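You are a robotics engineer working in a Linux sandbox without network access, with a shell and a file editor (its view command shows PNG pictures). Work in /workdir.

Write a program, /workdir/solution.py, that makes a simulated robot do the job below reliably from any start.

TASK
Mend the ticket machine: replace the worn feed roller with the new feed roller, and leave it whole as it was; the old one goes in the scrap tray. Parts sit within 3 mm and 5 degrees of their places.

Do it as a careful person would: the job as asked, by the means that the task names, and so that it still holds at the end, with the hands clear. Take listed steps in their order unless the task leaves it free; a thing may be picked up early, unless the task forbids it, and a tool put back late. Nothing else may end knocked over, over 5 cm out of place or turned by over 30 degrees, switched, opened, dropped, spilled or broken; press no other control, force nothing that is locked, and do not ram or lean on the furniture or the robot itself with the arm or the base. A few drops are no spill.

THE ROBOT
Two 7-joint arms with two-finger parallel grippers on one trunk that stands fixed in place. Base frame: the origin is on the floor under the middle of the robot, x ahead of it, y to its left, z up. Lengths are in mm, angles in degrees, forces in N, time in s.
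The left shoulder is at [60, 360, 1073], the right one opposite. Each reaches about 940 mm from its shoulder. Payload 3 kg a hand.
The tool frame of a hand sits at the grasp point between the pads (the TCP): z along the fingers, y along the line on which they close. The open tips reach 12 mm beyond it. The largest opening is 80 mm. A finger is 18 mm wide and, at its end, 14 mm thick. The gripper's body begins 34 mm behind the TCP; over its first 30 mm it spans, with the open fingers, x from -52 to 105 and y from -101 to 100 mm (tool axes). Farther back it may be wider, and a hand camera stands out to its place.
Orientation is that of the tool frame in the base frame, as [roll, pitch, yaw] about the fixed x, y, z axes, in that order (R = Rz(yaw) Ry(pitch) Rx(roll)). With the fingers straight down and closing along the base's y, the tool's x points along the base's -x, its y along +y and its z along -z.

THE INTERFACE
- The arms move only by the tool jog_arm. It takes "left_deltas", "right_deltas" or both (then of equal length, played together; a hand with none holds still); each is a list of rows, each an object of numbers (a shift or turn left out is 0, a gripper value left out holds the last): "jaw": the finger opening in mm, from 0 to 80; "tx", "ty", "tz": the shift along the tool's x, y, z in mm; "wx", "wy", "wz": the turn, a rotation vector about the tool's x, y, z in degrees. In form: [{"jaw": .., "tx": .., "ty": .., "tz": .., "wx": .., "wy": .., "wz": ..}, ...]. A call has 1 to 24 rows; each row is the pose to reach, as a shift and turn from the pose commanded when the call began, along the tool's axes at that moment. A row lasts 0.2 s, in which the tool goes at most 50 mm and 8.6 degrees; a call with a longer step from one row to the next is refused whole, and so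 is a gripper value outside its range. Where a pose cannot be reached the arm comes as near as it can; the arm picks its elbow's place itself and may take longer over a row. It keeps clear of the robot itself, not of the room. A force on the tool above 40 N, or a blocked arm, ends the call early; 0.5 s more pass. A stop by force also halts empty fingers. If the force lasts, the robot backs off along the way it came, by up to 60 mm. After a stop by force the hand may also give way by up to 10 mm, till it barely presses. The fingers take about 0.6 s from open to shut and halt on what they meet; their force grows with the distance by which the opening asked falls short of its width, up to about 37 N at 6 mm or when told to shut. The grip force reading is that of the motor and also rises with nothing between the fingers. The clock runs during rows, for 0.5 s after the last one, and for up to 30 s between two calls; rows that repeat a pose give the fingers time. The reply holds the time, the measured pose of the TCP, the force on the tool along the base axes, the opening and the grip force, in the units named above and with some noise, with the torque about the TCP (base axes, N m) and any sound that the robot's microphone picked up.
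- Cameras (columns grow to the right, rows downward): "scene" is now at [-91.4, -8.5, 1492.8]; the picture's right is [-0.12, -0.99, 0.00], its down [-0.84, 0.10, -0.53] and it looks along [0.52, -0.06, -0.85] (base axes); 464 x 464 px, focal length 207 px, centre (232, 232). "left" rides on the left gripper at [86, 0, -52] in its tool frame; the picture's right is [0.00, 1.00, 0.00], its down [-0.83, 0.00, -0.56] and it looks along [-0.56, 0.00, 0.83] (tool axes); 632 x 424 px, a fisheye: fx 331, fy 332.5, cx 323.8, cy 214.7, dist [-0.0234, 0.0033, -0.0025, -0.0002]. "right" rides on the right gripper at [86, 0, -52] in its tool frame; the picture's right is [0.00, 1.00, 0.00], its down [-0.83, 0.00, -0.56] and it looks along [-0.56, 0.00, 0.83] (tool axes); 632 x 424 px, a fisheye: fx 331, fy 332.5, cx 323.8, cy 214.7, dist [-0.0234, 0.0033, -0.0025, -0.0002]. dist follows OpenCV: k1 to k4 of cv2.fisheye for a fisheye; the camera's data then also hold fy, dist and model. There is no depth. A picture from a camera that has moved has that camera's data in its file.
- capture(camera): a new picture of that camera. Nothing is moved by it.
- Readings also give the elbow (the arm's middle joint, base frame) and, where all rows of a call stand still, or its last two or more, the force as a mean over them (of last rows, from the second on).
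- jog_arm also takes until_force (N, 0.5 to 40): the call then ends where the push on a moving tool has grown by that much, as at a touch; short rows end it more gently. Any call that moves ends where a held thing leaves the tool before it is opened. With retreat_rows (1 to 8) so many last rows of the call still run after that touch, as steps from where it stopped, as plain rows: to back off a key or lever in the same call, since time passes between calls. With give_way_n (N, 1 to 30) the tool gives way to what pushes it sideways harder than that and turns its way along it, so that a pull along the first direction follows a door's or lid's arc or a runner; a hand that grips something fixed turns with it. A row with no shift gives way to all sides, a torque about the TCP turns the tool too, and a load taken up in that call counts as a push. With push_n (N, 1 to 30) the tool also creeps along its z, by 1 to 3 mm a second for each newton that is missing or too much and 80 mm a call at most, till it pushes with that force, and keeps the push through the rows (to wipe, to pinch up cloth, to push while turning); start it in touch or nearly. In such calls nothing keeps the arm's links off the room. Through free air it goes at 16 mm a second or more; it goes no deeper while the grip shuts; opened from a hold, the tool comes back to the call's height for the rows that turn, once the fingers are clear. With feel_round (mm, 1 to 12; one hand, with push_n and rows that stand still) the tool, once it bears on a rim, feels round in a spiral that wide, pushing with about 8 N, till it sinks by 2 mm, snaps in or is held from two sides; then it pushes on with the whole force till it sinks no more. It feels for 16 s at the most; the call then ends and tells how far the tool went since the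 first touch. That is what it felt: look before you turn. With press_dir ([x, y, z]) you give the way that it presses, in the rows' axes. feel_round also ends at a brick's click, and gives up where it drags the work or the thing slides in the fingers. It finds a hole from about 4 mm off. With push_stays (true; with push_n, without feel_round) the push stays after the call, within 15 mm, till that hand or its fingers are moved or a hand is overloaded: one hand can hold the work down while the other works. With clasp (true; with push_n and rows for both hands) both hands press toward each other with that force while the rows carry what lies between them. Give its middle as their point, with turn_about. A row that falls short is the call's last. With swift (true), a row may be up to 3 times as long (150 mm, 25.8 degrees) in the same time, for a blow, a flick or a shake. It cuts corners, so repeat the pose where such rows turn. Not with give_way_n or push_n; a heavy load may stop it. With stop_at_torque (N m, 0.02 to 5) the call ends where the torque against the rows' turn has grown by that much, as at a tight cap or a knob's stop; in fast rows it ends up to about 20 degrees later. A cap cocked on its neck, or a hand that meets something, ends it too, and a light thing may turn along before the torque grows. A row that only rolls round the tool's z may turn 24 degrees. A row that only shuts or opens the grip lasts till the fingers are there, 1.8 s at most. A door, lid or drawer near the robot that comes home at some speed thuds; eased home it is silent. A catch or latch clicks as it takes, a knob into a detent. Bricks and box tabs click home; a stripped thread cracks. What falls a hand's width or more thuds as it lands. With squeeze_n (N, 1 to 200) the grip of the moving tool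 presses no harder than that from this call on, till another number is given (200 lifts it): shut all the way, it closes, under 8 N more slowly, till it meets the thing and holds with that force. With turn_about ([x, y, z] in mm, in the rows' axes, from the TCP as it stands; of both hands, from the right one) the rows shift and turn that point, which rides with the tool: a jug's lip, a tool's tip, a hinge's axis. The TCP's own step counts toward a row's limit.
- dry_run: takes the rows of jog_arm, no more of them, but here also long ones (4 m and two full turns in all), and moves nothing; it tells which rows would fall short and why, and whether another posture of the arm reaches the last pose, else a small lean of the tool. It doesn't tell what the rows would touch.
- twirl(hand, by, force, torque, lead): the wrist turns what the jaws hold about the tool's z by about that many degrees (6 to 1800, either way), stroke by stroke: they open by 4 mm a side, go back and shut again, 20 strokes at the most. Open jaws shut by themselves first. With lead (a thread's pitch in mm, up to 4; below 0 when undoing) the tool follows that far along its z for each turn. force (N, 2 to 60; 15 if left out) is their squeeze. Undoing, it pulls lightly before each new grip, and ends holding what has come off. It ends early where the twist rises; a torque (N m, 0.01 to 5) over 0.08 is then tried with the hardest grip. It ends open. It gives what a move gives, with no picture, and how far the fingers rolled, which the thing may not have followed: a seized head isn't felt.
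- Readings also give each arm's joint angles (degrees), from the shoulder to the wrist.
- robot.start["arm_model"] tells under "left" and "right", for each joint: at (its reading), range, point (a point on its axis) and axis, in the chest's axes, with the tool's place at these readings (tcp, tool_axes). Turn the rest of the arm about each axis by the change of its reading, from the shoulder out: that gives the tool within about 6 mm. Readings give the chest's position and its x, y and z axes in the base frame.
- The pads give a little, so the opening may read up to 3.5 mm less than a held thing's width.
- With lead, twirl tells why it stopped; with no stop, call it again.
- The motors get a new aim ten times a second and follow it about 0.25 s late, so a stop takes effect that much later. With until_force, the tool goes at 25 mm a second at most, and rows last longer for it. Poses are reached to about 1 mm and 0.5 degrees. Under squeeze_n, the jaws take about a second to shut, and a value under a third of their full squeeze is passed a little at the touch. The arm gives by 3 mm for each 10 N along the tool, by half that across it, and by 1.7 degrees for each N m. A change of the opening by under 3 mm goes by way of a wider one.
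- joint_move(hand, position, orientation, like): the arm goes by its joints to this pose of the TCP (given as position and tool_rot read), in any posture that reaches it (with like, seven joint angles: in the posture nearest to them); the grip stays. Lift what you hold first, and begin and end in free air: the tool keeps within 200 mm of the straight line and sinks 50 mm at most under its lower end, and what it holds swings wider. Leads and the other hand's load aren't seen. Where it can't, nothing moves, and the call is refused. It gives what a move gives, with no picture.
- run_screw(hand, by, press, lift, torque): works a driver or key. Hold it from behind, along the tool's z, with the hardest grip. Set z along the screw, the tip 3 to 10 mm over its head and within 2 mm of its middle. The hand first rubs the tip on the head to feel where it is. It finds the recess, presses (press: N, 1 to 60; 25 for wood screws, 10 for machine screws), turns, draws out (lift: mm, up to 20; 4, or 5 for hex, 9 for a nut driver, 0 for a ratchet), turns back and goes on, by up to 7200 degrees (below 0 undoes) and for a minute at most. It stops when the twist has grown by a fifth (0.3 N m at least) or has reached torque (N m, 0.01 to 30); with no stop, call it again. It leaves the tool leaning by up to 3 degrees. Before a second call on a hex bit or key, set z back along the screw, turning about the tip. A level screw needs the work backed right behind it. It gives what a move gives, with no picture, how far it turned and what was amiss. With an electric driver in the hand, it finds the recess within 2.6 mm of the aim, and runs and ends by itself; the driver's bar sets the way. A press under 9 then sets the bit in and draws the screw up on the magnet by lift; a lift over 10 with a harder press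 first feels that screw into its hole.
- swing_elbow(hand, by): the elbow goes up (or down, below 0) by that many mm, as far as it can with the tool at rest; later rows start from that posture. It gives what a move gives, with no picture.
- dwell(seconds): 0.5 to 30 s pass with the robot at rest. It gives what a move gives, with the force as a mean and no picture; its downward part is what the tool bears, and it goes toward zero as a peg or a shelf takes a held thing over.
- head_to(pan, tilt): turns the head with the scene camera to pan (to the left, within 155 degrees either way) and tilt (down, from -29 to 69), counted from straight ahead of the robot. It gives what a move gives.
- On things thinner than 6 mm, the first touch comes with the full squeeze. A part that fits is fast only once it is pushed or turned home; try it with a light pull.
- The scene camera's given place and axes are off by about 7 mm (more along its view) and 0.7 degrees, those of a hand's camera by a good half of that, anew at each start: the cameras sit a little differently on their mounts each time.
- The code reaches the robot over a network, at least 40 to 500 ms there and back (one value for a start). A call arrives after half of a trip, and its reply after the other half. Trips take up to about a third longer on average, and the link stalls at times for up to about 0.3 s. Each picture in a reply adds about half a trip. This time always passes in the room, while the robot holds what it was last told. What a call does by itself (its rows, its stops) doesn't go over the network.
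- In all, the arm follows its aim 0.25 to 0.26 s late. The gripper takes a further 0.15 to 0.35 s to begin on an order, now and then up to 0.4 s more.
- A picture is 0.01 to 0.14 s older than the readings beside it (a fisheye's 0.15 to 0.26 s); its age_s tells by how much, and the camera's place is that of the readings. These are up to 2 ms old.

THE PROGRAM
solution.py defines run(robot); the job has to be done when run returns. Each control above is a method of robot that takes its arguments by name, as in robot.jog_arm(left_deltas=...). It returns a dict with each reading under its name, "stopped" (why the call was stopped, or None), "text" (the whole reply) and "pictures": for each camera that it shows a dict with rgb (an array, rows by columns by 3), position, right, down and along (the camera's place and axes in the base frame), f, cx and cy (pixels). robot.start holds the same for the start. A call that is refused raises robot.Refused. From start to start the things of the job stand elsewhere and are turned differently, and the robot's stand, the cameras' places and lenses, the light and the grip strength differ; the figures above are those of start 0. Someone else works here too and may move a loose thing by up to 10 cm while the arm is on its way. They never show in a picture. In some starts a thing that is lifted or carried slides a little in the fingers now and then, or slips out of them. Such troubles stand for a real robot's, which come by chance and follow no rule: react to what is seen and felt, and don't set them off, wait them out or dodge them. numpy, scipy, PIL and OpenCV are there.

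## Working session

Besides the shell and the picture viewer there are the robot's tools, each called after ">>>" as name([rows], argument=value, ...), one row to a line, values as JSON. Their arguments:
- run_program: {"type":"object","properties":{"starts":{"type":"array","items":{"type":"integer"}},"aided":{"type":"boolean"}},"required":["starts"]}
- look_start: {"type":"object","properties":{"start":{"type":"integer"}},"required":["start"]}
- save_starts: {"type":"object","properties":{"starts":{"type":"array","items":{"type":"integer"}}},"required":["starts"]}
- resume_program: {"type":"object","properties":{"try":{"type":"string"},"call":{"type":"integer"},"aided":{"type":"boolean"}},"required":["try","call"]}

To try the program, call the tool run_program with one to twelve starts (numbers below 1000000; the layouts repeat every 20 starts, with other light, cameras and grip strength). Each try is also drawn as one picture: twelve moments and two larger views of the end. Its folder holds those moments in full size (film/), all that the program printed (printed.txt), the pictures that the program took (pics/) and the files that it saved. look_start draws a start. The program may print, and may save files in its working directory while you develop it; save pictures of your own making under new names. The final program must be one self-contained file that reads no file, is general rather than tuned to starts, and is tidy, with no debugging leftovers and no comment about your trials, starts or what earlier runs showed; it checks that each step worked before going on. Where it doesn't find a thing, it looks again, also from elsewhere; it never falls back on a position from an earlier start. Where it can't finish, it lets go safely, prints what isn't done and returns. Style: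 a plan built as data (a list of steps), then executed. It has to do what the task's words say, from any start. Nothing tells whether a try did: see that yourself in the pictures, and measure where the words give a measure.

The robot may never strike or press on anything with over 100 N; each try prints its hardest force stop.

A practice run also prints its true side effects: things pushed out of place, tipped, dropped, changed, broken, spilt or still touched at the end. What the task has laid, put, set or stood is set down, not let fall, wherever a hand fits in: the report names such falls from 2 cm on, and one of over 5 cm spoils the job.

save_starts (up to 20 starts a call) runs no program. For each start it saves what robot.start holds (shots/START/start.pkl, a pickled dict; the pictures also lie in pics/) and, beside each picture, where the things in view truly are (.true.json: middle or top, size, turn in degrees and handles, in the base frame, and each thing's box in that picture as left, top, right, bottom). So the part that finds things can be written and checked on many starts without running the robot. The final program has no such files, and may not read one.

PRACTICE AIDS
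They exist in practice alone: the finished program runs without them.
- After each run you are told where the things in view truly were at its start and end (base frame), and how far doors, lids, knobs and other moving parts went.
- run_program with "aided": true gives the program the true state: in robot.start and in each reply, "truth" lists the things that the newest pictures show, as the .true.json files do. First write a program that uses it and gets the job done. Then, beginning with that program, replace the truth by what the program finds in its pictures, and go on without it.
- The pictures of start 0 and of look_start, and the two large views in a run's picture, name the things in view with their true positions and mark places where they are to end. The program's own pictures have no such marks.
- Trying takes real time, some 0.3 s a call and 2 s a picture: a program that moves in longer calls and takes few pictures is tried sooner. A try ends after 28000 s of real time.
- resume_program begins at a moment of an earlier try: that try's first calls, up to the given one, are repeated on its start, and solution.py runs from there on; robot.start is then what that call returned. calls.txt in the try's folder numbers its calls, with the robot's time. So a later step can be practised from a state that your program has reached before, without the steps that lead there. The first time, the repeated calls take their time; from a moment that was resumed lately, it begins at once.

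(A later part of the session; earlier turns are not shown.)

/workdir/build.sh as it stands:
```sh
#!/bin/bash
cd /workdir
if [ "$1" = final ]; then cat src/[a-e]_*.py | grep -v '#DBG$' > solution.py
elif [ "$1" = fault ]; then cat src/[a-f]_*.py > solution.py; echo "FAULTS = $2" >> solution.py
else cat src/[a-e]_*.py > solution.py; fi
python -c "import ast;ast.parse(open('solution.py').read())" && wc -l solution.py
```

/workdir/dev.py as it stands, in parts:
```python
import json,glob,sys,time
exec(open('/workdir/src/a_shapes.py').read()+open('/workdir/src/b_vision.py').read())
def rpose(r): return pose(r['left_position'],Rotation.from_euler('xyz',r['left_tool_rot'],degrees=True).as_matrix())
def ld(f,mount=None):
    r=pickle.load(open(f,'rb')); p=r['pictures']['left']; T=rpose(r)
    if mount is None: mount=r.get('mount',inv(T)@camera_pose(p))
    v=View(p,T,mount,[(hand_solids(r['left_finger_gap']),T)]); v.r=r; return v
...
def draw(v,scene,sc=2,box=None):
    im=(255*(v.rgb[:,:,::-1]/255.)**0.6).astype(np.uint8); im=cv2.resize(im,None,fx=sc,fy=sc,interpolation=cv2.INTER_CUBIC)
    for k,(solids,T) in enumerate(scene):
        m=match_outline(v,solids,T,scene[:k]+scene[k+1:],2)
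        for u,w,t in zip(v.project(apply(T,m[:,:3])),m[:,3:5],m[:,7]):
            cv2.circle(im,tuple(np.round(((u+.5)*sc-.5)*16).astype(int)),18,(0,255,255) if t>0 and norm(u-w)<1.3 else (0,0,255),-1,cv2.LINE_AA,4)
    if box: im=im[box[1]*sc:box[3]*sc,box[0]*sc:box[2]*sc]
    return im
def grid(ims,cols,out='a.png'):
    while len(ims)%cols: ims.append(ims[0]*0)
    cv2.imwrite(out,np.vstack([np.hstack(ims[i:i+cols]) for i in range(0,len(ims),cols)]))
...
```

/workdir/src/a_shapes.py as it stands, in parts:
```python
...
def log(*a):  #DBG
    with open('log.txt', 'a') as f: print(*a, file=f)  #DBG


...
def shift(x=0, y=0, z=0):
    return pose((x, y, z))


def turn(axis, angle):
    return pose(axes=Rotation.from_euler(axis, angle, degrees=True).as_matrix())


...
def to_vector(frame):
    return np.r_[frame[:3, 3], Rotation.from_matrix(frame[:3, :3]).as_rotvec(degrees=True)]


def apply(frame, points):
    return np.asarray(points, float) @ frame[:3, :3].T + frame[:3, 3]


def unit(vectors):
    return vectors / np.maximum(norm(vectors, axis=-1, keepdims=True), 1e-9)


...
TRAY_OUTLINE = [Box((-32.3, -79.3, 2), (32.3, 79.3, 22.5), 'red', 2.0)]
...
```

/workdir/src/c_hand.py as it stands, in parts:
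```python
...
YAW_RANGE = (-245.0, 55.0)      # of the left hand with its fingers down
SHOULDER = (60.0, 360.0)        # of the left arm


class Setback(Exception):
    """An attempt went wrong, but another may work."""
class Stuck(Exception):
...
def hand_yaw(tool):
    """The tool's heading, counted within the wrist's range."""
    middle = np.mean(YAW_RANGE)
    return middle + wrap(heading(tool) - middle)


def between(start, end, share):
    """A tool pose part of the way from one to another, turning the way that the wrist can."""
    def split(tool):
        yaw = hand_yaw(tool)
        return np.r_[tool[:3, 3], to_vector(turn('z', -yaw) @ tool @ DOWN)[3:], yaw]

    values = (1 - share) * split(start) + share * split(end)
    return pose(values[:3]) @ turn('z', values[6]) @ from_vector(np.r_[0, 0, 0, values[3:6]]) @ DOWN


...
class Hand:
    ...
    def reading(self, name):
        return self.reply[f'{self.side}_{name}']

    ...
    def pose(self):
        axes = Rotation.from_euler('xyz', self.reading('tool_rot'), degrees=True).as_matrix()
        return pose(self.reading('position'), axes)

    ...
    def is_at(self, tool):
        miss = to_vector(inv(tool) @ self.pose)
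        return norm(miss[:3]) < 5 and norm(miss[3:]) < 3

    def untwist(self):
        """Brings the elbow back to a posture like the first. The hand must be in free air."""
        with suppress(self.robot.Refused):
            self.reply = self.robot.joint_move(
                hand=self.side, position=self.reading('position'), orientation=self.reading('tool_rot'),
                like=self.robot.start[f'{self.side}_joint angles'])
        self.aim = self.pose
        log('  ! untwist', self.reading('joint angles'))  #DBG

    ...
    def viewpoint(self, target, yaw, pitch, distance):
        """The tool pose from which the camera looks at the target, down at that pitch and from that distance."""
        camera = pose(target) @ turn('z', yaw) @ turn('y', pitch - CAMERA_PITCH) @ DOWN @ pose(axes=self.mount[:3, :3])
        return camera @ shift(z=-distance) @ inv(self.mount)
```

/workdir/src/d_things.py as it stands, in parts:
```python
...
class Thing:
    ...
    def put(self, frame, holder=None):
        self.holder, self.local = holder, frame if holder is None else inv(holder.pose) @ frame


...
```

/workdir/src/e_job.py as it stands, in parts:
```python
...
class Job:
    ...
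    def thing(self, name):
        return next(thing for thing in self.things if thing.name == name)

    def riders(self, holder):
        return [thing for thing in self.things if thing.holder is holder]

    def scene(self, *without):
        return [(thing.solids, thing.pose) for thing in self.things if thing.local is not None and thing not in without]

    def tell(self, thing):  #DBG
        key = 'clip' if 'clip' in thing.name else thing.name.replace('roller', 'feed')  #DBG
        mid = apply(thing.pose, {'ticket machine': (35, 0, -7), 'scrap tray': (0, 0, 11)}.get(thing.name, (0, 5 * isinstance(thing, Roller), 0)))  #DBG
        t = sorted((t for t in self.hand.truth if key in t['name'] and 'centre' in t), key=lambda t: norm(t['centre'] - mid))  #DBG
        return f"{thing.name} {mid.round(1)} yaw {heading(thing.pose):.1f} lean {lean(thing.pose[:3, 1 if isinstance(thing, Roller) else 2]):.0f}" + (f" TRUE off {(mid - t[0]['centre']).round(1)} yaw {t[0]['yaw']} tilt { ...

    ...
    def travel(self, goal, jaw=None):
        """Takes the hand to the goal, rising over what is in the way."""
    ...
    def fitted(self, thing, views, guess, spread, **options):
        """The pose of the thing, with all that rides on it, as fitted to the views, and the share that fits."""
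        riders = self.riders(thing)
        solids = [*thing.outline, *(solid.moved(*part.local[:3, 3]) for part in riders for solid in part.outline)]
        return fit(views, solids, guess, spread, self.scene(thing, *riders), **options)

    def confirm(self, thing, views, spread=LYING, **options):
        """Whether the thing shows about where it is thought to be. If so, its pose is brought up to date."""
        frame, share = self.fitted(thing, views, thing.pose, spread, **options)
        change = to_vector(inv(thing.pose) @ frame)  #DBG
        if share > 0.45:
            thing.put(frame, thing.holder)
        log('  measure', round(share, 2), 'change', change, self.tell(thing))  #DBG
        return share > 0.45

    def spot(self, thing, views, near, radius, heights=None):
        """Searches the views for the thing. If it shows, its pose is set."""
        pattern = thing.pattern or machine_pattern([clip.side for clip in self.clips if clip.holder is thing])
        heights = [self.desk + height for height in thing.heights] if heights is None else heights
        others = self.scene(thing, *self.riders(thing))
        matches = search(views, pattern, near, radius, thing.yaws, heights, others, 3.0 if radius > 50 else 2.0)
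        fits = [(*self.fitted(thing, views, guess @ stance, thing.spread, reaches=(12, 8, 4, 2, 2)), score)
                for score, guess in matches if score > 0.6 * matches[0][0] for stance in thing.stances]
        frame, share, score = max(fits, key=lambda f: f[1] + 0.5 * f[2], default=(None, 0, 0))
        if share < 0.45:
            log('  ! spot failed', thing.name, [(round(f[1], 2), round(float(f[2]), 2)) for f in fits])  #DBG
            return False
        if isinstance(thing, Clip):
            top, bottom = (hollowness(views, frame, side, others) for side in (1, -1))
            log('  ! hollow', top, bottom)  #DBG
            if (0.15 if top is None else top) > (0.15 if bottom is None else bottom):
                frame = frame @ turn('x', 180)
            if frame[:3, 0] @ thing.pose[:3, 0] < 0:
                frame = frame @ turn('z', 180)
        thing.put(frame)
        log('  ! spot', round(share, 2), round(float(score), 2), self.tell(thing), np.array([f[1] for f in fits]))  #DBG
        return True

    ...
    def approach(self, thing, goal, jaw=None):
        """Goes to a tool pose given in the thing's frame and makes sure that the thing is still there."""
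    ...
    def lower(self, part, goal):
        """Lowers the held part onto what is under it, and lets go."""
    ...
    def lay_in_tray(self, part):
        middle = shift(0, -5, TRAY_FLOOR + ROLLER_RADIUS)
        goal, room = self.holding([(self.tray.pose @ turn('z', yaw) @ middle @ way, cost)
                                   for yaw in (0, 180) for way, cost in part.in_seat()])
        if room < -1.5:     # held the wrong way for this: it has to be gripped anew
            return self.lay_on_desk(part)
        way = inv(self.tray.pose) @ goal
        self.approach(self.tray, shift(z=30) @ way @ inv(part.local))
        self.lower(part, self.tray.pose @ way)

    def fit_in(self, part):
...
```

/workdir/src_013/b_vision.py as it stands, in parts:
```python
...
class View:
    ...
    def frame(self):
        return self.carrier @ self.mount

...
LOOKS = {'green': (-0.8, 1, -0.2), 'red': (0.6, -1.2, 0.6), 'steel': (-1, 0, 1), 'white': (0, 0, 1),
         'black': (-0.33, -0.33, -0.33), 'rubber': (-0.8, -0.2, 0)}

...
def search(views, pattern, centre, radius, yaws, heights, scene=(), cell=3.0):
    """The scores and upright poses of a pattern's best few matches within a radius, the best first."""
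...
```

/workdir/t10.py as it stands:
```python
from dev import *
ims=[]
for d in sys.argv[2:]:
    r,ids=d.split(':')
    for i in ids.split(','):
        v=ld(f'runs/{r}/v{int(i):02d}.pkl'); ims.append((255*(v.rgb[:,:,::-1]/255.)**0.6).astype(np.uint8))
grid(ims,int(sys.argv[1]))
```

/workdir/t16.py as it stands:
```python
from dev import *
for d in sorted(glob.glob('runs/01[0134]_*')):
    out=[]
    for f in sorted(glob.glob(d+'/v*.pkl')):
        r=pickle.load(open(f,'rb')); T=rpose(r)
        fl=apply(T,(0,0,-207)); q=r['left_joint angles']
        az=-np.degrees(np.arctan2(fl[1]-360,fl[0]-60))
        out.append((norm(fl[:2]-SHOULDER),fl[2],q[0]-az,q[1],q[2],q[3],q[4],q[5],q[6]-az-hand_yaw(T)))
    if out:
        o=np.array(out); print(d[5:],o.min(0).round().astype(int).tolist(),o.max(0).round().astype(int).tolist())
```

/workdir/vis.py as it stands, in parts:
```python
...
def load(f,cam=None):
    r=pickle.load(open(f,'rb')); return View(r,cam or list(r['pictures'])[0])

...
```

```bash
cd /workdir && sed -i '1a exec(open("src/c_hand.py").read())' t16.py && python t16.py; python - <<'E'
import pickle
s=pickle.load(open('/workdir/shots/0/start.pkl','rb'))
print(s['arm_model']['left']['range'])
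E
```

```text
010_start1 [448, 1001, -25, 11, 2, 72, -26, 19, -14] [738, 1199, -2, 45, 26, 147, 16, 101, 18]
010_start2 [363, 1002, -27, 1, 8, 86, -27, 10, -5] [702, 1201, -8, 38, 27, 162, 14, 91, 18]
010_start3 [281, 1002, -25, -2, -97, 113, -28, 13, -57] [601, 1200, 118, 50, 22, 171, 88, 101, 19]
010_start4 [409, 1004, -32, 7, 0, 73, -26, 13, -15] [738, 1198, -2, 44, 30, 154, 17, 94, 19]
010_start5 [468, 1003, -26, 15, 5, 42, -24, 20, -4] [786, 1199, -5, 62, 27, 143, 10, 106, 16]
010_start6 [414, 1003, -38, 8, 4, 66, -31, 14, -4] [755, 1200, -7, 49, 35, 153, 14, 94, 22]
010_start7 [408, 1003, -37, 7, 6, 66, -33, 13, -3] [755, 1200, -9, 49, 35, 154, 13, 94, 23]
010_start8 [451, 1002, -31, 12, 5, 73, -28, 17, -19] [737, 1200, -7, 45, 29, 147, 22, 100, 19]
011_start10 [452, 1003, -23, 1, 3, 93, -26, 17, -12] [673, 1199, -3, 32, 22, 146, 14, 95, 19]
011_start11 [366, 1002, -24, -3, -2, 102, -25, 10, -22] [641, 1199, 3, 26, 22, 162, 27, 91, 18]
011_start12 [301, 1003, -36, -15, -14, 119, -11, 4, -31] [571, 1200, 13, 16, 33, 173, 40, 89, 8]
011_start13 [486, 1009, -25, 8, 0, 81, -27, 18, -10] [713, 1199, 0, 40, 25, 140, 12, 97, 19]
011_start14 [443, 1001, -26, 6, 2, 82, -26, 16, -21] [710, 1199, -2, 39, 26, 148, 25, 96, 18]
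011_start15 [421, 1000, -34, 8, 8, 74, -29, 12, -20] [734, 1200, -8, 44, 32, 152, 22, 92, 20]
011_start16 [403, 1002, -23, 6, 0, 88, -27, 12, -25] [688, 1201, 0, 34, 23, 156, 29, 96, 18]
011_start17 [330, 1001, -41, -3, 10, 99, -28, 0, -24] [662, 1200, -10, 34, 36, 168, 28, 83, 20]
011_start18 [426, 1002, -23, -2, -1, 95, -22, 14, -17] [667, 1199, 1, 31, 22, 151, 22, 93, 16]
011_start19 [337, 1002, -27, -2, 0, 83, -26, 7, -9] [708, 1198, 1, 38, 26, 167, 17, 90, 18]
011_start9 [351, 1009, -23, -5, 1, 99, -24, 11, -16] [654, 1201, 0, 29, 23, 165, 19, 93, 17]
013_start12 [356, 1026, -34, -14, -10, 113, -9, 13, -30] [576, 1194, 12, 15, 32, 164, 40, 90, 7]
013_start13 [319, 1026, -20, -19, -13, 80, -22, 15, -15] [716, 1192, 12, 40, 20, 170, 20, 97, 15]
013_start8 [461, 1025, -32, 13, 1, 63, -28, 20, -18] [740, 1192, -1, 44, 31, 144, 22, 107, 19]
013_start9 [388, 1026, -24, -3, -5, 99, -20, 15, -15] [654, 1194, 5, 29, 23, 158, 19, 92, 14]
014_start20 [361, 1025, -34, 1, 5, 89, -24, 9, -25] [691, 1195, -4, 35, 32, 163, 30, 88, 16]
014_start21 [463, 1026, -24, 11, 0, 54, -21, 21, -15] [754, 1195, 0, 47, 25, 144, 18, 111, 14]
014_start22 [370, 1024, -23, 2, -1, 86, -23, 14, -12] [701, 1191, 1, 38, 23, 161, 20, 94, 16]
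014_start23 [335, 1024, -26, -8, 0, 112, -25, 11, -15] [607, 1191, 0, 22, 25, 167, 21, 86, 17]
[[-164.0, 164.0], [-99.0, 99.0], [-164.0, 164.0], [6.0, 174.0], [-164.0, 164.0], [-33.0, 179.0], [-209.0, 119.0]]
```

```bash
cd /workdir && python - <<'E'
import re
def sub(f,a,b):
    s=open(f).read(); assert s.count(a)==1,(f,a,s.count(a)); open(f,'w').write(s.replace(a,b))
c='src/c_hand.py'; e='src/e_job.py'; b='src/b_vision.py'
sub(c,'''SHOULDER = (60.0, 360.0)        # of the left arm
''','''SHOULDER = (60.0, 360.0)        # of the left arm
WRIST = (0.0, 0.0, -207.0)      # in the tool frame
REACH = (350.0, 750.0)          # how far from the shoulder the wrist is neither cramped nor stretched
''')
sub(c,'''def between(start''','''def within_reach(tool):
    """The tool pose, shifted on its level if the arm needs that."""
    outward = apply(tool, WRIST)[:2] - SHOULDER
    return shift(*(unit(outward) * np.clip(norm(outward), *REACH) - outward)) @ tool


def between(start''')
sub(c,'''        return norm(miss[:3]) < 5 and norm(miss[3:]) < 3
''','''        return norm(miss[:3]) < (5 if self.reply.get('stopped') else 9) and norm(miss[3:]) < 3.5
''')
sub(c,'''        """Brings the elbow back to a posture like the first. The hand must be in free air."""
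        with suppress(self.robot.Refused):
            self.reply = self.robot.joint_move(
                hand=self.side, position=self.reading('position'), orientation=self.reading('tool_rot'),
                like=self.robot.start[f'{self.side}_joint angles'])
''','''        """Brings the arm back to a plain posture with its elbow up. The hand must be in free air."""
        x, y = self.pose[:2, 3] - SHOULDER
        bearing = float(np.degrees(np.arctan2(-y, x)))
        with suppress(self.robot.Refused):
            self.reply = self.robot.joint_move(
                hand=self.side, position=self.reading('position'), orientation=self.reading('tool_rot'),
                like=[bearing, 0, 0, 125, 0, 60, bearing + float(hand_yaw(self.pose))])
''')
sub(c,'''        return camera @ shift(z=-distance) @ inv(self.mount)''','''        return within_reach(camera @ shift(z=-distance) @ inv(self.mount))''')
sub(b,"'rubber': (-0.8, -0.2, 0)}","'rubber': (-1, -0.1, 0.5)}")
sub(e,'''        change = to_vector(inv(thing.pose) @ frame)  #DBG
        if share > 0.45:
            thing.put(frame, thing.holder)
        log('  measure', round(share, 2), 'change', change, self.tell(thing))  #DBG
        return share > 0.45
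''','''        change = to_vector(inv(thing.pose) @ frame)  #DBG
        shows = share > (0.45 if norm(frame[:3, 3] - thing.place) < 7 else 0.8)
        if shows:
            thing.put(frame, thing.holder)
        log('  measure', round(share, 2), 'change', change, self.tell(thing), '' if shows else 'REJECTED')  #DBG
        return shows
''')
sub(e,'''        fits = [(*self.fitted(thing, views, guess @ stance, thing.spread, reaches=(12, 8, 4, 2, 2)), score)
                for score, guess in matches if score > 0.6 * matches[0][0] for stance in thing.stances]
''','''        guesses = [(guess @ stance, score) for score, guess in matches if score > 0.6 * matches[0][0]
                   for stance in thing.stances]
        if is_close:
            guesses.append((thing.pose, max((score for score, _ in matches), default=0)))
        fits = [(*self.fitted(thing, views, guess, thing.spread, reaches=reaches), score)
                for guess, score in guesses for reaches in ((12, 8, 4, 2, 2), (5, 3, 2, 2))]
''')
sub(e,'''        others = self.scene(thing, *self.riders(thing))
        matches = search(views, pattern, near, radius, thing.yaws, heights, others, 3.0 if radius > 50 else 2.0)
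''','''        others, is_close = self.scene(thing, *self.riders(thing)), radius < 50
        matches = search(views, pattern, near, radius, thing.yaws, heights, others, 2.0 if is_close else 3.0)
''')
sub(e,'''        self.approach(self.tray, shift(z=30) @ way @ inv(part.local))
        self.lower(part, self.tray.pose @ way)
''','''        self.approach(self.tray, shift(z=55) @ way @ inv(part.local) @ shift(x=40))     # its end shows from there
        self.travel(self.tray.pose @ shift(z=30) @ way @ inv(part.local))
        self.lower(part, self.tray.pose @ way)
''')
E
./build.sh
```

```text
1186 solution.py
```

```bash
cd /workdir && python digest.py 017_start2 017_start5 | cut -c1-170 | head -60; grep roomiest runs/017_start2/log.txt runs/017_start5/log.txt | cut -c1-140
```

```text
== runs/017_start2
v14  ! injected drop worn roller [445.02 -48.44 879.43]
v14  ! setback injected drop
v16  ! spot 0.84 0.84 worn roller [443.6 -32.8 836. ] yaw 29.4 lean 117 TRUE off [-0.4 0.2 -0. ] yaw -91.0 tilt 63 [0.66 0.42 0.65 0.84 0.84 0.48 0.63 0.62 0.63 0.66 0.54
v19  ! spot 0.88 0.65 worn roller [443.7 -32.9 835.8] yaw 29.6 lean 117 TRUE off [-0.3 0.1 -0.2] yaw -91.0 tilt 63 [0.3 0.3 0.71 0.87 0.88 0.31 0.33 0.34 0.5 0.44 0.5 0.3
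v25  ! injected drop new roller [457.66 -27.6 885.33]
v25  ! setback injected drop
v27  ! spot 0.68 0.64 new roller [450.1 -20.4 788. ] yaw 91.7 lean 89 TRUE off [ 0.1 -0.4 -1. ] yaw -89.0 tilt 90 [0.68 0.67 0.68 0.55 0.39 0.55 0.27 0.28 0.3 0.29 0.29 0
v30  ! spot 0.59 0.61 new roller [450.1 -19.9 788.2] yaw 91.7 lean 90 TRUE off [ 0.1 0.1 -0.8] yaw -89.0 tilt 90 [0.59 0.59 0.59 0.48 0.48 0.48]
v31  ! setback the hand did not get where it should
v33  ! spot 0.68 0.53 new roller [450. -20.6 788.4] yaw 91.5 lean 89 TRUE off [ 0. -0.6 -0.6] yaw -89.0 tilt 90 [0.68 0.68 0.68 0.56 0.39 0.55 0.29 0.26 0.17 0.27 0.32 0.
v36  ! spot 0.57 0.56 new roller [450.1 -20.1 788.1] yaw 91.4 lean 90 TRUE off [ 0.1 -0.1 -0.9] yaw -89.0 tilt 90 [0.57 0.57 0.57 0.45 0.45 0.44]
v37  ! setback the hand did not get where it should
v39  ! spot 0.68 0.54 new roller [450. -20.5 788.5] yaw 91.6 lean 89 TRUE off [ 0. -0.5 -0.5] yaw -89.0 tilt 90 [0.67 0.68 0.67 0.55 0.36 0.56 0.27 0.28 0.29 0.29 0.28 0.
v42  ! spot 0.57 0.6 new roller [449.7 -20. 788. ] yaw 91.5 lean 89 TRUE off [-0.3 0. -1. ] yaw -89.0 tilt 90 [0.57 0.57 0.57 0.44 0.44 0.42]
v43  ! setback the hand did not get where it should
v43  ! untwist [102.1, -17.2, -42.8, 146.4, -63.5, 44.8, -71.9]
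v45  ! spot 0.67 0.53 new roller [450.2 -20.4 788.5] yaw 91.4 lean 89 TRUE off [ 0.2 -0.4 -0.5] yaw -89.0 tilt 90 [0.67 0.67 0.67 0.55 0.37 0.55 0.25 0.29 0.31 0.3 0.33 0
v48  ! spot 0.56 0.55 new roller [450.1 -20. 788.2] yaw 91.4 lean 89 TRUE off [ 0.1 -0. -0.8] yaw -89.0 tilt 90 [0.56 0.56 0.56 0.43 0.43 0.43]
v48  ! untwist [75.4, -0.7, -34.2, 128.4, -2.2, 53.3, -47.6]
v49  ! setback the hand did not get where it should
v51  ! spot 0.65 0.52 new roller [450.2 -20.3 787.9] yaw 91.5 lean 89 TRUE off [ 0.2 -0.3 -1.1] yaw -89.0 tilt 90 [0.65 0.64 0.65 0.38 0.38 0.55 0.26 0.27 0.28 0.3 0.28 0
v54  ! spot 0.58 0.55 new roller [450.1 -20. 788. ] yaw 91.6 lean 90 TRUE off [ 0.1 0. -1. ] yaw -89.0 tilt 90 [0.58 0.57 0.58 0.45 0.44 0.45]
v54  ! untwist [87.0, -1.0, -45.6, 128.6, -2.7, 53.1, -46.9]
v55  ! setback the hand did not get where it should
v55  ! untwist [11.1, -15.0, 43.0, 145.5, -8.1, 32.2, 62.9]
v57  ! spot 0.65 0.63 new roller [450.1 -20.6 787.8] yaw 91.8 lean 88 TRUE off [ 0.1 -0.6 -1.2] yaw -89.0 tilt 90 [0.65 0.64 0.65 0.53 0.36 0.54 0.28 0.31 0.26 0.32 0.34 
v60  ! spot 0.59 0.7 new roller [450.1 -20. 788.1] yaw 91.6 lean 90 TRUE off [ 0.1 -0. -0.9] yaw -89.0 tilt 90 [0.59 0.59 0.59 0.46 0.46 0.46]
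v61  ! setback the hand did not get where it should
v63  ! spot 0.68 0.7 new roller [450.3 -20.5 788. ] yaw 91.7 lean 88 TRUE off [ 0.3 -0.5 -1. ] yaw -89.0 tilt 90 [0.67 0.67 0.68 0.55 0.38 0.56 0.28 0.28 0.28 0.29 0.34 0
v66  ! spot 0.57 0.69 new roller [450.3 -20.3 788.4] yaw 91.5 lean 89 TRUE off [ 0.3 -0.3 -0.6] yaw -89.0 tilt 90 [0.57 0.57 0.57 0.42 0.42 0.46]
v67  ! setback the hand did not get where it should
v69  ! spot 0.68 0.63 new roller [450.3 -20.4 787.1] yaw 91.6 lean 88 TRUE off [ 0.3 -0.4 -1.9] yaw -89.0 tilt 90 [0.67 0.67 0.68 0.55 0.37 0.54 0.27 0.27 0.27 0.32 0.35 
v72  ! spot 0.61 0.66 new roller [450.2 -19.9 788.1] yaw 91.4 lean 90 TRUE off [ 0.2 0.1 -0.9] yaw -89.0 tilt 90 [0.61 0.61 0.61 0.48 0.48 0.47]
v73  ! setback the hand did not get where it should
v73  ! STUCK the new roller did not get to the machine
== runs/017_start5
v14  ! injected drop worn roller [570.83 43.54 880.74]
v14  ! setback injected drop
v16  ! spot 0.95 0.56 worn roller [563.4 27.9 787.9] yaw 85.9 lean 90 TRUE off [ 0.4 -0.1 -1.1] yaw 86.0 tilt 90 [0.95 0.95 0.95 0.8 0.8 0.8 0.55 0.55 0.57 0.46 0.47 0.44
v19  ! spot 0.95 0.57 worn roller [563.3 27.7 788.4] yaw 85.9 lean 90 TRUE off [ 0.3 -0.3 -0.6] yaw 86.0 tilt 90 [0.95 0.95 0.95 0.82 0.82 0.82]
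v20  ! setback the hand did not get where it should
v22  ! spot 0.97 0.58 worn roller [563. 28. 787.8] yaw 85.9 lean 89 TRUE off [ 0. -0. -1.2] yaw 86.0 tilt 90 [0.96 0.95 0.97 0.82 0.82 0.82 0.55 0.55 0.55 0.48 0.51 0.48 
v25  ! spot 0.94 0.56 worn roller [563.3 28. 788.8] yaw 85.9 lean 90 TRUE off [ 0.3 0. -0.2] yaw 86.0 tilt 90 [0.94 0.94 0.94 0.82 0.82 0.82]
v26  ! setback the hand did not get where it should
v28  ! spot 0.95 0.56 worn roller [563. 28. 788.5] yaw 85.8 lean 90 TRUE off [ 0. 0. -0.5] yaw 86.0 tilt 90 [0.95 0.94 0.95 0.8 0.8 0.8 0.55 0.57 0.55 0.48 0.47 0.49 0. 0
v31  ! spot 0.95 0.57 worn roller [563.1 27.9 788.9] yaw 85.9 lean 90 TRUE off [ 0.1 -0.1 -0.1] yaw 86.0 tilt 90 [0.95 0.95 0.95 0.83 0.83 0.83]
v32  ! setback the hand did not get where it should
v34  ! spot 0.96 0.58 worn roller [563.2 27.9 788.5] yaw 85.8 lean 90 TRUE off [ 0.2 -0.1 -0.5] yaw 86.0 tilt 90 [0.96 0.96 0.96 0.81 0.81 0.81 0.54 0.55 0.55 0.45 0.46 0
v37  ! spot 0.95 0.57 worn roller [563.2 27.8 788.6] yaw 85.9 lean 90 TRUE off [ 0.2 -0.2 -0.4] yaw 86.0 tilt 90 [0.95 0.95 0.95 0.82 0.82 0.82]
v38  ! setback the hand did not get where it should
v40  ! spot 0.97 0.57 worn roller [563.3 28.2 788.2] yaw 85.8 lean 90 TRUE off [ 0.3 0.2 -0.8] yaw 86.0 tilt 90 [0.97 0.97 0.96 0.82 0.82 0.82 0.55 0.55 0.55 0.48 0.47 0.
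v43  ! spot 0.95 0.57 worn roller [563.2 27.8 788.8] yaw 85.8 lean 90 TRUE off [ 0.2 -0.2 -0.2] yaw 86.0 tilt 90 [0.95 0.95 0.95 0.83 0.83 0.83]
v44  ! setback the hand did not get where it should
v46  ! spot 0.84 0.58 worn roller [561.5 28. 788.1] yaw 85.8 lean 89 TRUE off [-1.5 -0. -0.9] yaw 86.0 tilt 90 [0.84 0.84 0.84 0.76 0.76 0.75 0.53 0.51 0.52 0.45 0.43 0.4
v49  ! spot 0.95 0.58 worn roller [563.2 27.7 788.7] yaw 85.8 lean 90 TRUE off [ 0.2 -0.3 -0.3] yaw 86.0 tilt 90 [0.95 0.95 0.95 0.82 0.82 0.82 0.55 0.55 0.55 0.48 0.55 0
v55  ! injected drop new roller [539.36 -50.92 885.78]
v55  ! setback injected drop
v55  ! setback the hand did not get where it should
v55  ! setback the hand did not get where it should
runs/017_start2/log.txt:  roomiest 7.1 3.2 (0, -87, (np.float64(6.6), np.float64(48.8), np.float64(32.8)))
runs/017_start2/log.txt:  roomiest 0.3 3.5 (1, -90, (0.0, np.float64(48.8)))
runs/017_start2/log.txt:  roomiest 6.6 11.6 (0, -87, (np.float64(6.6), np.float64(48.8), np.float64(32.8)))
runs/017_start2/log.txt:  roomiest 0.1 4.5 (0, -90, (0.0, np.float64(48.8)))
runs/017_start2/log.txt:  roomiest 0.8 2.6 (3, -87, (0.0, 24.8, 16.8))
runs/017_start2/log.txt:  roomiest 3.3 1.0 (0, -7, (0, 24.8))
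runs/017_start2/log.txt:  roomiest 1.8 4.9 (27, -62, (0.64, 24.8, 16.8))
runs/017_start2/log.txt:  roomiest 3.4 1.0 (1, -6, (0, 24.8))
runs/017_start2/log.txt:  roomiest 1.3 4.6 (16, 0, (0.32, 24.8, 16.8))
runs/017_start2/log.txt:  roomiest 0.5 3.3 (2, -87, (0, 24.8))
runs/017_start2/log.txt:  roomiest 144.4 -2.1 (16, 2, (18, 20, 15))
runs/017_start2/log.txt:  roomiest 155.5 -2.2 (16, 2, (18, 20, 15))
runs/017_start2/log.txt:  roomiest 137.7 -4.2 (34, -178, (24, 23, 15))
runs/017_start2/log.txt:  roomiest 150.6 -4.4 (35, -179, (24, 23, 15))
runs/017_start2/log.txt:  roomiest 169.3 -6.5 (20, 2, (18, 23, 15))
runs/017_start2/log.txt:  roomiest 173.6 -2.2 (16, 2, (18, 20, 15))
runs/017_start2/log.txt:  roomiest 148.1 -4.0 (34, -178, (24, 23, 15))
runs/017_start2/log.txt:  roomiest 173.5 -4.6 (35, -179, (24, 23, 15))
runs/017_start5/log.txt:  roomiest 7.1 3.2 (0, -99, (np.float64(6.6), np.float64(48.8), np.float64(32.8)))
runs/017_start5/log.txt:  roomiest 0.3 3.6 (1, -90, (0.0, np.float64(48.8)))
runs/017_start5/log.txt:  roomiest 6.7 11.6 (0, -99, (np.float64(6.6), np.float64(48.8), np.float64(32.8)))
runs/017_start5/log.txt:  roomiest 0.3 3.6 (0, -90, (0.0, np.float64(48.8)))
runs/017_start5/log.txt:  roomiest 0.9 2.6 (3, -98, (0.0, 24.8, 16.8))
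runs/017_start5/log.txt:  roomiest 2.2 1.6 (0, -3, (0, 24.8))
runs/017_start5/log.txt:  roomiest 78.1 -1.2 (0, -4, (13, 14, 6))
runs/017_start5/log.txt:  roomiest 93.1 -1.4 (3, -4, (13, 14, 6))
runs/017_start5/log.txt:  roomiest 97.5 -2.0 (9, -4, (18, 20, 15))
runs/017_start5/log.txt:  roomiest 109.6 -3.0 (9, -4, (18, 11, 6))
runs/017_start5/log.txt:  roomiest 110.8 -1.4 (3, -4, (13, 14, 6))
runs/017_start5/log.txt:  roomiest 114.9 -1.6 (35, -184, (29, 20, 15))
runs/017_start5/log.txt:  roomiest 5.4 2.3 (35, -184, (0, 20))
runs/017_start5/log.txt:  roomiest 1.5 2.9 (16, 0, (0.0, 24.8, 16.8))
runs/017_start5/log.txt:  roomiest 0.9 3.3 (2, -99, (0, 24.8))
```

```bash
cd /workdir && python t10.py 2 017_start2:28,29 017_start5:17,18
```

```text
(no output)
```

View /workdir/a.png

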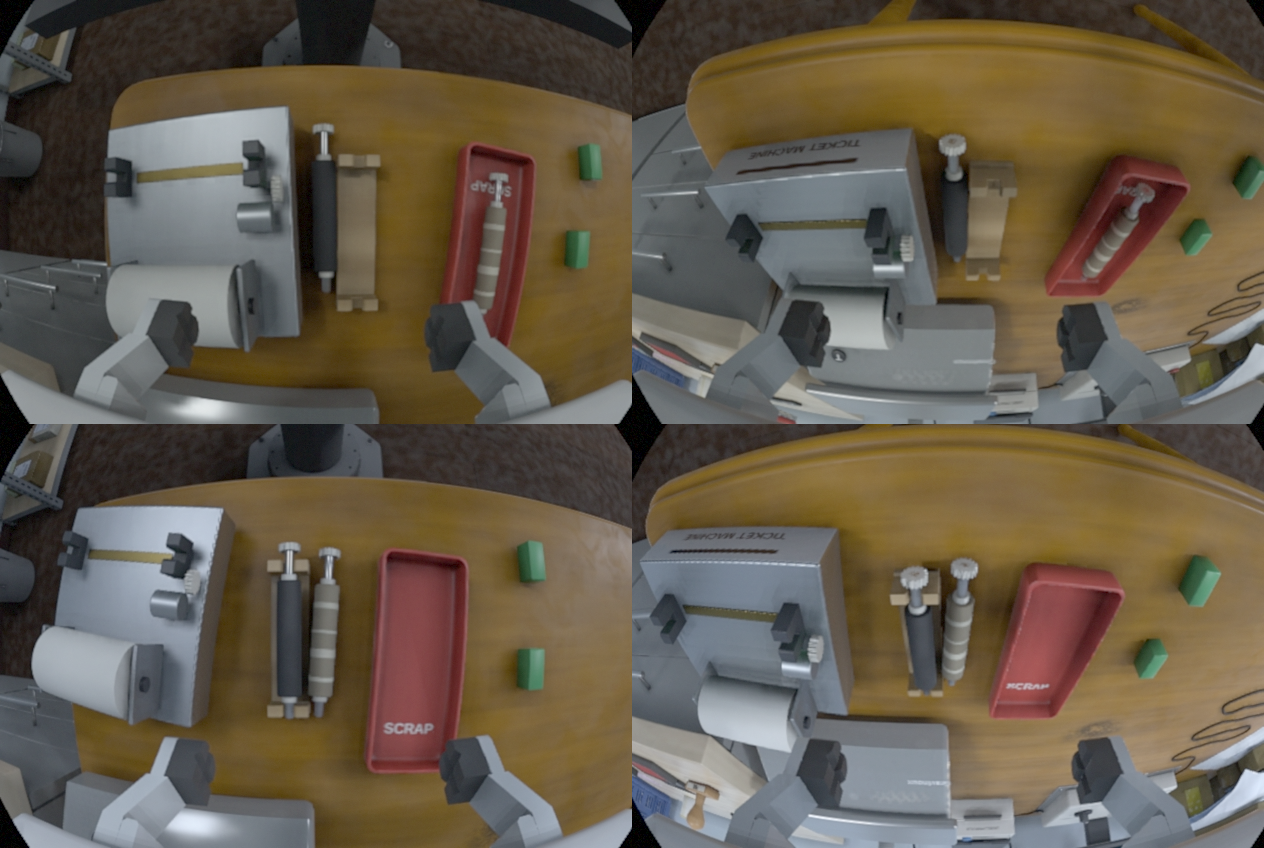

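>>> run_program(starts=[25,26,27,28])

```text
start 25: the program ran to its end; ended at 229 s after 117 calls; force stops 0; side effects: none; picture: runs/018_start25/film.png
truly, at the start (base frame, mm): ticket machine middle [542.0, -120.0, 824.0], turned -99.0 degrees; new feed roller middle [562.0, 4.0, 799.0], turned -90.0 degrees; bearing clip middle [515.0, -66.0, 846.0], turned -99.0 degrees; bearing clip middle [500.0, -164.0, 846.0], turned -99.0 degrees; worn feed roller middle [508.0, -110.0, 831.0], turned -9.0 degrees; kiosk scrap top [586.0, 95.0, 784.0], turned 86.0 degrees; scrap tray middle [586.0, 95.0, 791.0], turned 86.0 degrees; rubber stamp middle [810.0, -360.0, 909.0], turned -80.0 degrees; ink pad middle [830.0, -500.0, 878.0], turned -90.0 degrees; parcel scale tare button middle [726.0, -150.0, 844.0], slid to -0.0 (shut 0.0, open 2.0); marker pen middle [750.0, -670.0, 879.0], turned -20.0 degrees; parcel scale middle [845.0, -90.0, 970.0], turned -90.0 degrees
truly, at the end (base frame, mm): ticket machine middle [542.0, -120.0, 824.0], turned -99.0 degrees; new feed roller middle [508.0, -109.0, 831.0], turned -9.0 degrees; bearing clip middle [515.0, -66.0, 846.0], turned -99.0 degrees; bearing clip middle [500.0, -164.0, 846.0], turned -99.0 degrees; worn feed roller middle [588.0, 96.0, 793.0], turned 87.0 degrees; kiosk scrap top [586.0, 95.0, 784.0], turned 86.0 degrees; scrap tray middle [586.0, 95.0, 791.0], turned 86.0 degrees; parcel scale tare button middle [726.0, -150.0, 844.0], slid to -0.0 (shut 0.0, open 2.0); parcel scale middle [845.0, -90.0, 970.0], turned -90.0 degrees
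truly, parts that move: parcel scale tare button slides from 0 (shut) to 2 (open) mm: -0 at the start, -0 to -0 on the way, -0 at the end
Done: the new roller is clipped in, and the worn one is in the scrap tray.

start 26: the program ran to its end; ended at 268 s after 126 calls; force stops 0; side effects: none; picture: runs/018_start26/film.png
truly, at the start (base frame, mm): ticket machine middle [475.0, -166.0, 824.0], turned -92.0 degrees; new feed roller middle [462.0, -46.0, 799.0], turned -90.0 degrees; bearing clip middle [442.0, -115.0, 846.0], turned -92.0 degrees; bearing clip middle [438.0, -214.0, 846.0], turned -92.0 degrees; worn feed roller middle [440.0, -159.0, 831.0], turned -2.0 degrees; kiosk scrap top [475.0, 47.0, 784.0], turned -78.0 degrees; rubber stamp middle [710.0, -410.0, 909.0], turned -80.0 degrees; parcel scale tare button middle [626.0, -200.0, 844.0], slid to -0.0 (shut 0.0, open 2.0); scrap tray middle [475.0, 47.0, 791.0], turned -78.0 degrees; ink pad middle [730.0, -550.0, 878.0], turned -90.0 degrees; parcel scale middle [745.0, -140.0, 970.0], turned -90.0 degrees; marker pen middle [650.0, -720.0, 879.0], turned -20.0 degrees
truly, at the end (base frame, mm): ticket machine middle [474.0, -165.0, 824.0], turned -93.0 degrees; new feed roller middle [440.0, -159.0, 831.0], turned 177.0 degrees; bearing clip middle [441.0, -114.0, 846.0], turned -92.0 degrees; bearing clip middle [437.0, -213.0, 846.0], turned -93.0 degrees; worn feed roller middle [474.0, 46.0, 793.0], turned -77.0 degrees; kiosk scrap top [476.0, 46.0, 784.0], turned -78.0 degrees; scrap tray middle [476.0, 46.0, 791.0], turned -78.0 degrees; parcel scale tare button middle [626.0, -200.0, 844.0], slid to -0.0 (shut 0.0, open 2.0); parcel scale middle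 [745.0, -140.0, 970.0], turned -90.0 degrees; rubber stamp middle [710.0, -410.0, 909.0], turned -80.0 degrees; ink pad middle [730.0, -550.0, 878.0], turned -90.0 degrees; marker pen middle [650.0, -720.0, 879.0], turned -20.0 degrees
truly, parts that move: parcel scale tare button slides from 0 (shut) to 2 (open) mm: -0 at the start, -0 to -0 on the way, -0 at the end
Done: the new roller is clipped in, and the worn one is in the scrap tray.

start 27: the program ran to its end; ended at 262 s after 124 calls; force stops 0; side effects: none; picture: runs/018_start27/film.png
truly, at the start (base frame, mm): ticket machine middle [470.0, -179.0, 824.0], turned -93.0 degrees; new feed roller middle [462.0, -46.0, 799.0], turned -90.0 degrees; bearing clip middle [437.0, -128.0, 846.0], turned -93.0 degrees; bearing clip middle [432.0, -226.0, 846.0], turned -93.0 degrees; worn feed roller middle [434.0, -172.0, 831.0], turned -3.0 degrees; kiosk scrap top [528.0, 59.0, 784.0], turned -79.0 degrees; rubber stamp middle [710.0, -410.0, 909.0], turned -80.0 degrees; scrap tray middle [528.0, 59.0, 791.0], turned -79.0 degrees; ink pad middle [730.0, -550.0, 878.0], turned -90.0 degrees; parcel scale middle [745.0, -140.0, 970.0], turned -90.0 degrees; parcel scale tare button middle [626.0, -200.0, 844.0], slid to -0.0 (shut 0.0, open 2.0); marker pen middle [650.0, -720.0, 879.0], turned -20.0 degrees
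truly, at the end (base frame, mm): ticket machine middle [469.0, -179.0, 824.0], turned -93.0 degrees; new feed roller middle [435.0, -171.0, 831.0], turned 177.0 degrees; bearing clip middle [437.0, -127.0, 846.0], turned -94.0 degrees; bearing clip middle [431.0, -226.0, 846.0], turned -93.0 degrees; worn feed roller middle [525.0, 61.0, 792.0], turned -80.0 degrees; kiosk scrap top [528.0, 60.0, 784.0], turned -80.0 degrees; scrap tray middle [528.0, 60.0, 791.0], turned -80.0 degrees; parcel scale middle [745.0, -140.0, 970.0], turned -90.0 degrees; parcel scale tare button middle [626.0, -200.0, 844.0], slid to -0.0 (shut 0.0, open 2.0); rubber stamp middle [710.0, -410.0, 909.0], turned -80.0 degrees; ink pad middle [730.0, -550.0, 878.0], turned -90.0 degrees; marker pen middle [650.0, -720.0, 879.0], turned -20.0 degrees
truly, parts that move: parcel scale tare button slides from 0 (shut) to 2 (open) mm: -0 at the start, -0 to -0 on the way, -0 at the end
the far side clip did not go home: trying again
Done: the new roller is clipped in, and the worn one is in the scrap tray.

start 28: the program ran to its end; ended at 310 s after 124 calls; force stops 0; side effects: none; picture: runs/018_start28/film.png
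truly, at the start (base frame, mm): ticket machine middle [542.0, -64.0, 824.0], turned -86.0 degrees; new feed roller middle [562.0, 54.0, 799.0], turned -90.0 degrees; bearing clip middle [504.0, -17.0, 846.0], turned -86.0 degrees; bearing clip middle [510.0, -116.0, 846.0], turned -86.0 degrees; worn feed roller middle [506.0, -61.0, 831.0], turned 4.0 degrees; kiosk scrap top [596.0, 182.0, 784.0], turned -70.0 degrees; parcel scale tare button middle [726.0, -100.0, 844.0], slid to -0.0 (shut 0.0, open 2.0); rubber stamp middle [810.0, -310.0, 909.0], turned -80.0 degrees; scrap tray middle [596.0, 182.0, 791.0], turned -70.0 degrees; ink pad middle [830.0, -450.0, 878.0], turned -90.0 degrees; parcel scale middle [845.0, -40.0, 970.0], turned -90.0 degrees
truly, at the end (base frame, mm): ticket machine middle [542.0, -64.0, 824.0], turned -86.0 degrees; new feed roller middle [506.0, -61.0, 831.0], turned 4.0 degrees; bearing clip middle [503.0, -17.0, 846.0], turned -87.0 degrees; bearing clip middle [510.0, -116.0, 846.0], turned -87.0 degrees; worn feed roller middle [594.0, 182.0, 792.0], turned -71.0 degrees; kiosk scrap top [596.0, 182.0, 784.0], turned -70.0 degrees; scrap tray middle [596.0, 182.0, 791.0], turned -70.0 degrees; parcel scale middle [845.0, -40.0, 970.0], turned -90.0 degrees; parcel scale tare button middle [726.0, -100.0, 844.0], slid to -0.0 (shut 0.0, open 2.0)
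truly, parts that move: parcel scale tare button slides from 0 (shut) to 2 (open) mm: -0 at the start, -0 to -0 on the way, -0 at the end
Done: the new roller is clipped in, and the worn one is in the scrap tray.
```

```bash
cd /workdir && python digest.py 018 | cut -c1-200; grep -n -B12 -A14 "setback" runs/018_start27/log.txt | tr -s ' ' | sed "s/'press_dir': \[[^]]*\]//" | cut -c1-260
```

```text
== runs/018_start25
v15  measure 0.47 change [ 0.04 -3.13 0. 0. 0. 0.12] scrap tray [588. 95.6 791. ] yaw 86.9 lean 0 
v27  ! press 
v27  ! pressed snap
== runs/018_start26
v15  measure 0.41 change [-0.15 1.55 0. 0. 0. -0.04] scrap tray [474.3 47. 791. ] yaw -77.4 lean 0 REJECTED
v17  ! spot 0.93 0.97 scrap tray [475. 47. 791.] yaw -77.2 lean 0 [0.93 0.93 0.54 0.54]
v20  ! spot 0.54 0.54 scrap tray [474.5 47.2 791. ] yaw -77.6 lean 0 [0.54 0.54 0.54 0.54]
== runs/018_start27
v22  measure 1.0 change [ 1.37 0.82 -1.78 0.18 6.91 0.08] held far side clip [487.3 160.1 815.1] yaw -0.5 lean 7
v23  ! setback the far side clip did not go home
v24  ! press 
v24  ! pressed pop
== runs/018_start28
v20  ! not seated? 0.72 [-0.03 -0.75 2.46 -4.74 0.05 0.09]
v22  measure 0.98 change [1.94 5.27 0. 0. 0. 1.06] scrap tray [598.2 182.2 792.1] yaw -70.0 lean 0 
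v22  ! spot 0.92 0.82 new roller [507.1 -61.5 831.5] yaw 2.8 lean 90 [0.91 0.91 0.92 0.92 0.91 0.91 0.78 0.78 0.77 0.77 0.77 0.76 0.34 0.19 0.4 0.35 0.65 0.18 0.33 0.17 0.29 0.51 0.23 0.26 0.16 0.21 0
v25  ! spot 0.81 0.64 new roller [506.9 -61.3 831.6] yaw 3.1 lean 90 [0.81 0.81 0.81 0.81 0.81 0.58 0.74 0.74 0.74 0.6 0.74 0.48 0.81 0.81]
129- roomiest 0.3 10.0 (7, -93, (0, np.float64(48.8)))
130- jog 20 None {} t 160.5 at [ 436.7 -206.1 878. ] -93.1 err [-0.06 1.01 -0.5 -0.11 -0.13 -0.03] F [0.6, 0.9, 0.1] gap 32.6 
131- jog 3 None {} t 161.8 at [ 432.5 -224.3 881.7] -93.1 err [ 0.83 -0.51 -1.25 0.18 -0.19 -0.16] F [0.3, -0.8, 0.7] gap 32.6 
132- view 23
133- measure 0.85 change [-0.16 0.03 0.35 0.37 0.27 -0.36] held far side clip [ 431.6 -224.9 877.6] yaw -2.8 lean 1
134- measure 0.74 change [ 0.27 -0.54 0. 0. 0. -0.13] ticket machine [ 470.1 -178.9 824.7] yaw -3.4 lean 0 
135- roomiest 0.3 10.4 (7, -94, (0, np.float64(48.8)))
136- jog 6 None {'until_force': 6} t 164.6 at [ 433.3 -225.9 860.2] -93.6 err [-0.15 0.25 0.71 0.19 -0.02 -0.16] F [-0.5, -0.2, -0.1] gap 32.6 
137- jog 8 None {'until_force': 3} t 165.8 at [ 433.7 -225.8 858.2] -93.6 err [ -1.33 0.75 -10.22 0.19 -0.02 -0.16] F [0.6, 0.1, 0.8] gap 32.6 stopped in row 3 (left hand): the force on the tool changed by as much as was asked; the commanded pose now lies on t
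138- after touch [ 0.63 -0.12 7.32]
139- jog 6 None {'push_n': 8, , 'feel_round': 3} t 176.3 at [ 432.1 -219.8 856.5] -94.6 err [ 6.05 -1.98 0.98 -0.36 -0.61 1.08] F [-0.1, -0.8, 1.0] gap 32.6 stopped in row 6 (left hand): it sank and bears again, or is held from two sides; the commanded pose is
140- after feel [-1.3 5.75 5.62]
141: ! setback the far side clip did not go home
142- jog 5 None {} t 178.0 at [ 432.3 -220.1 876.8] -94.6 err [-0.32 0.23 -0.26 -0. 0. 0. ] F [-0.4, -0.5, -0.4] gap 32.6 
143- roomiest 0.3 10.4 (7, -94, (0, np.float64(48.8)))
144- jog 4 None {} t 179.5 at [ 432.4 -226.1 880.7] -93.6 err [-0.47 -0.63 0.23 0.1 -0.13 -0.06] F [0.7, 0.5, -0.5] gap 32.6 
145- view 24
146- measure 0.82 change [-0.01 0. 0.06 0.03 -0.02 -0.05] held far side clip [ 431.6 -226.7 876.5] yaw -3.3 lean 0
147- measure 0.69 change [-0.15 -0.23 0. 0. 0. -0.14] ticket machine [ 469.9 -179.2 824.7] yaw -3.6 lean 0 
148- roomiest 0.3 10.4 (7, -94, (0, np.float64(48.8)))
149- jog 5 None {'until_force': 6} t 182.3 at [ 432.3 -226.6 860.6] -93.6 err [-0.75 -0.43 0.43 0.12 -0.15 -0.24] F [0.4, 0.1, 0.0] gap 32.6 
150- jog 8 None {'until_force': 3} t 183.7 at [ 432.8 -226. 858.1] -94.1 err [ -1.35 0.14 -10.07 0.18 -0.15 0.25] F [-0.3, -0.3, 0.0] gap 32.6 stopped in row 3 (left hand): the force on the tool changed by as much as was asked; the commanded pose now lies on t
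151- after touch [ 0.02 -0.17 7.16]
152- jog 6 None {'push_n': 8, , 'feel_round': 3} t 191.6 at [ 431.3 -223.6 851.8] -93.9 err [ 3.02 -1.72 5.97 -0.12 -0.1 -0.2 ] F [0.7, 0.7, 0.9] gap 32.6 stopped in row 6 (left hand): it sank and bears again, or is held from two sides; the commanded pose is n
153- after feel [-1.62 2.13 0.86]
154- jog 4 48.8 {} t 193.5 at [ 431.3 -223.6 851.8] -93.9 err [ 0. 0. 0. -0. -0. 0.] F [-0.5, -0.1, -0.2] gap 48.4 
155- jog 5 None {} t 195.1 at [ 431.3 -219.2 890.1] -93.9 err [-0.31 0.1 1.45 -0. 0. 0. ] F [0.8, 0.7, -0.8] gap 48.4 
```

```bash
cd /workdir && for d in runs/013_* runs/014_* runs/018_*; do echo -n "${d:5} "; grep -E "after (touch|feel)" $d/log.txt | sed 's/  after //; s/touch/T/; s/feel/F/' | python -c "
import sys,numpy as np
print(' '.join(l[0]+str(np.array(l[1:].strip().strip('[]').split(),float).round(1).tolist()).replace(' ','') for l in sys.stdin))"; done; cat > t17.py <<'E'
from dev import *
ims=[]
for d,i,T in (('018_start26',15,shift(474.5,47.2,780)@turn('z',-77.6+90)),('018_start25',15,shift(588,95.6,780)@turn('z',86.9-90))):
    v=ld(f'runs/{d}/v{i:02d}.pkl'); ims.append(draw(v,[(TRAY_OUTLINE,T)],sc=1))
grid(ims,2)
E
grep -A3 "view 15" runs/018_start26/log.txt | cut -c1-200; python t17.py
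```

```text
013_start12 T[0.2,0.1,-0.4] F[0.3,-0.2,-0.7] T[-0.9,0.6,5.6] F[-0.1,-0.7,-0.3] T[-0.1,0.1,1.2] F[-0.1,0.2,0.1]
013_start13 T[0.0,0.2,-0.1] F[0.6,-0.2,-0.6] T[-0.2,0.7,5.8] F[-0.2,-0.0,-0.0] T[1.2,-0.2,5.4] F[-0.4,-0.7,-0.4]
013_start8 T[-0.4,-0.3,6.1] F[-0.5,-0.8,-1.0] T[0.1,-0.3,-0.0] F[0.1,-0.3,-0.0] T[0.1,0.3,5.6] F[0.3,-0.2,-0.2]
013_start9 T[0.2,-0.9,2.0] F[0.2,-0.7,0.2] T[0.6,-0.3,5.6] F[-0.7,-0.6,-0.6] T[-0.8,1.3,5.8] F[-0.9,1.8,5.4] T[0.2,-0.0,5.6] F[-0.3,0.0,-0.0]
014_start20 T[-0.5,0.0,-0.5] F[-0.2,-0.3,-0.6] T[-1.1,0.4,6.2] F[-0.2,0.6,0.2] T[-0.1,-0.0,6.5] F[0.7,-2.5,-0.4]
014_start21 T[0.3,0.1,-0.1] F[0.6,-0.3,-0.4] T[0.2,0.4,-0.0] F[0.2,0.3,-0.0] T[0.9,-0.7,5.7] F[-0.4,-0.2,-0.4]
014_start22 T[-0.4,-0.7,-0.3] F[-0.1,-0.9,-0.4] T[0.1,-0.4,5.2] F[-1.2,0.3,-0.4] T[0.1,0.0,3.7] F[0.1,0.1,2.6]
014_start23 T[0.4,-0.6,11.1] F[0.9,-0.4,-0.0] T[0.8,0.4,5.9] F[-0.8,0.6,0.2] T[1.4,0.3,5.2] F[-0.3,0.3,-0.6]
018_start25 T[-0.0,0.4,-0.3] F[0.3,0.3,-0.6] T[0.9,-0.9,5.1] F[-0.2,-1.0,-0.8] T[-0.2,0.2,1.3] F[-0.1,0.2,0.9]
018_start26 T[-0.7,0.0,4.0] F[-0.1,-0.2,-0.2] T[0.7,0.4,5.7] F[-0.6,0.2,-0.0] T[0.4,-0.2,5.5] F[-1.2,-0.4,-0.2]
018_start27 T[-0.4,0.7,-0.4] F[-0.2,0.4,-0.6] T[0.6,-0.1,7.3] F[-1.3,5.8,5.6] T[0.0,-0.2,7.2] F[-1.6,2.1,0.9] T[-0.5,0.2,5.4] F[-0.2,-0.6,0.2]
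018_start28 T[0.2,0.4,-0.2] F[0.3,-0.0,-0.4] T[-0.7,0.2,5.8] F[-0.3,0.0,0.2] T[0.5,0.5,5.6] F[-0.1,-0.7,-0.2]
   view 15
  measure 0.94 change [ 0.11 -0.02 -0.15  0.01 -0.   -0.02] held worn roller [512.9  54.8 848.5] yaw -77.2 lean 90
  measure 0.41 change [-0.15  1.55  0.    0.    0.   -0.04] scrap tray [474.3  47.  791. ] yaw -77.4 lean 0 REJECTED
   jog 20 None {} t 104.0 at [513.5 -11.1 980.3] -40.7 err [-0.05 -0.11  1.47 -0.12  0.09  0.58] F [0.4, -0.1, -1.0] gap 15.2  
```

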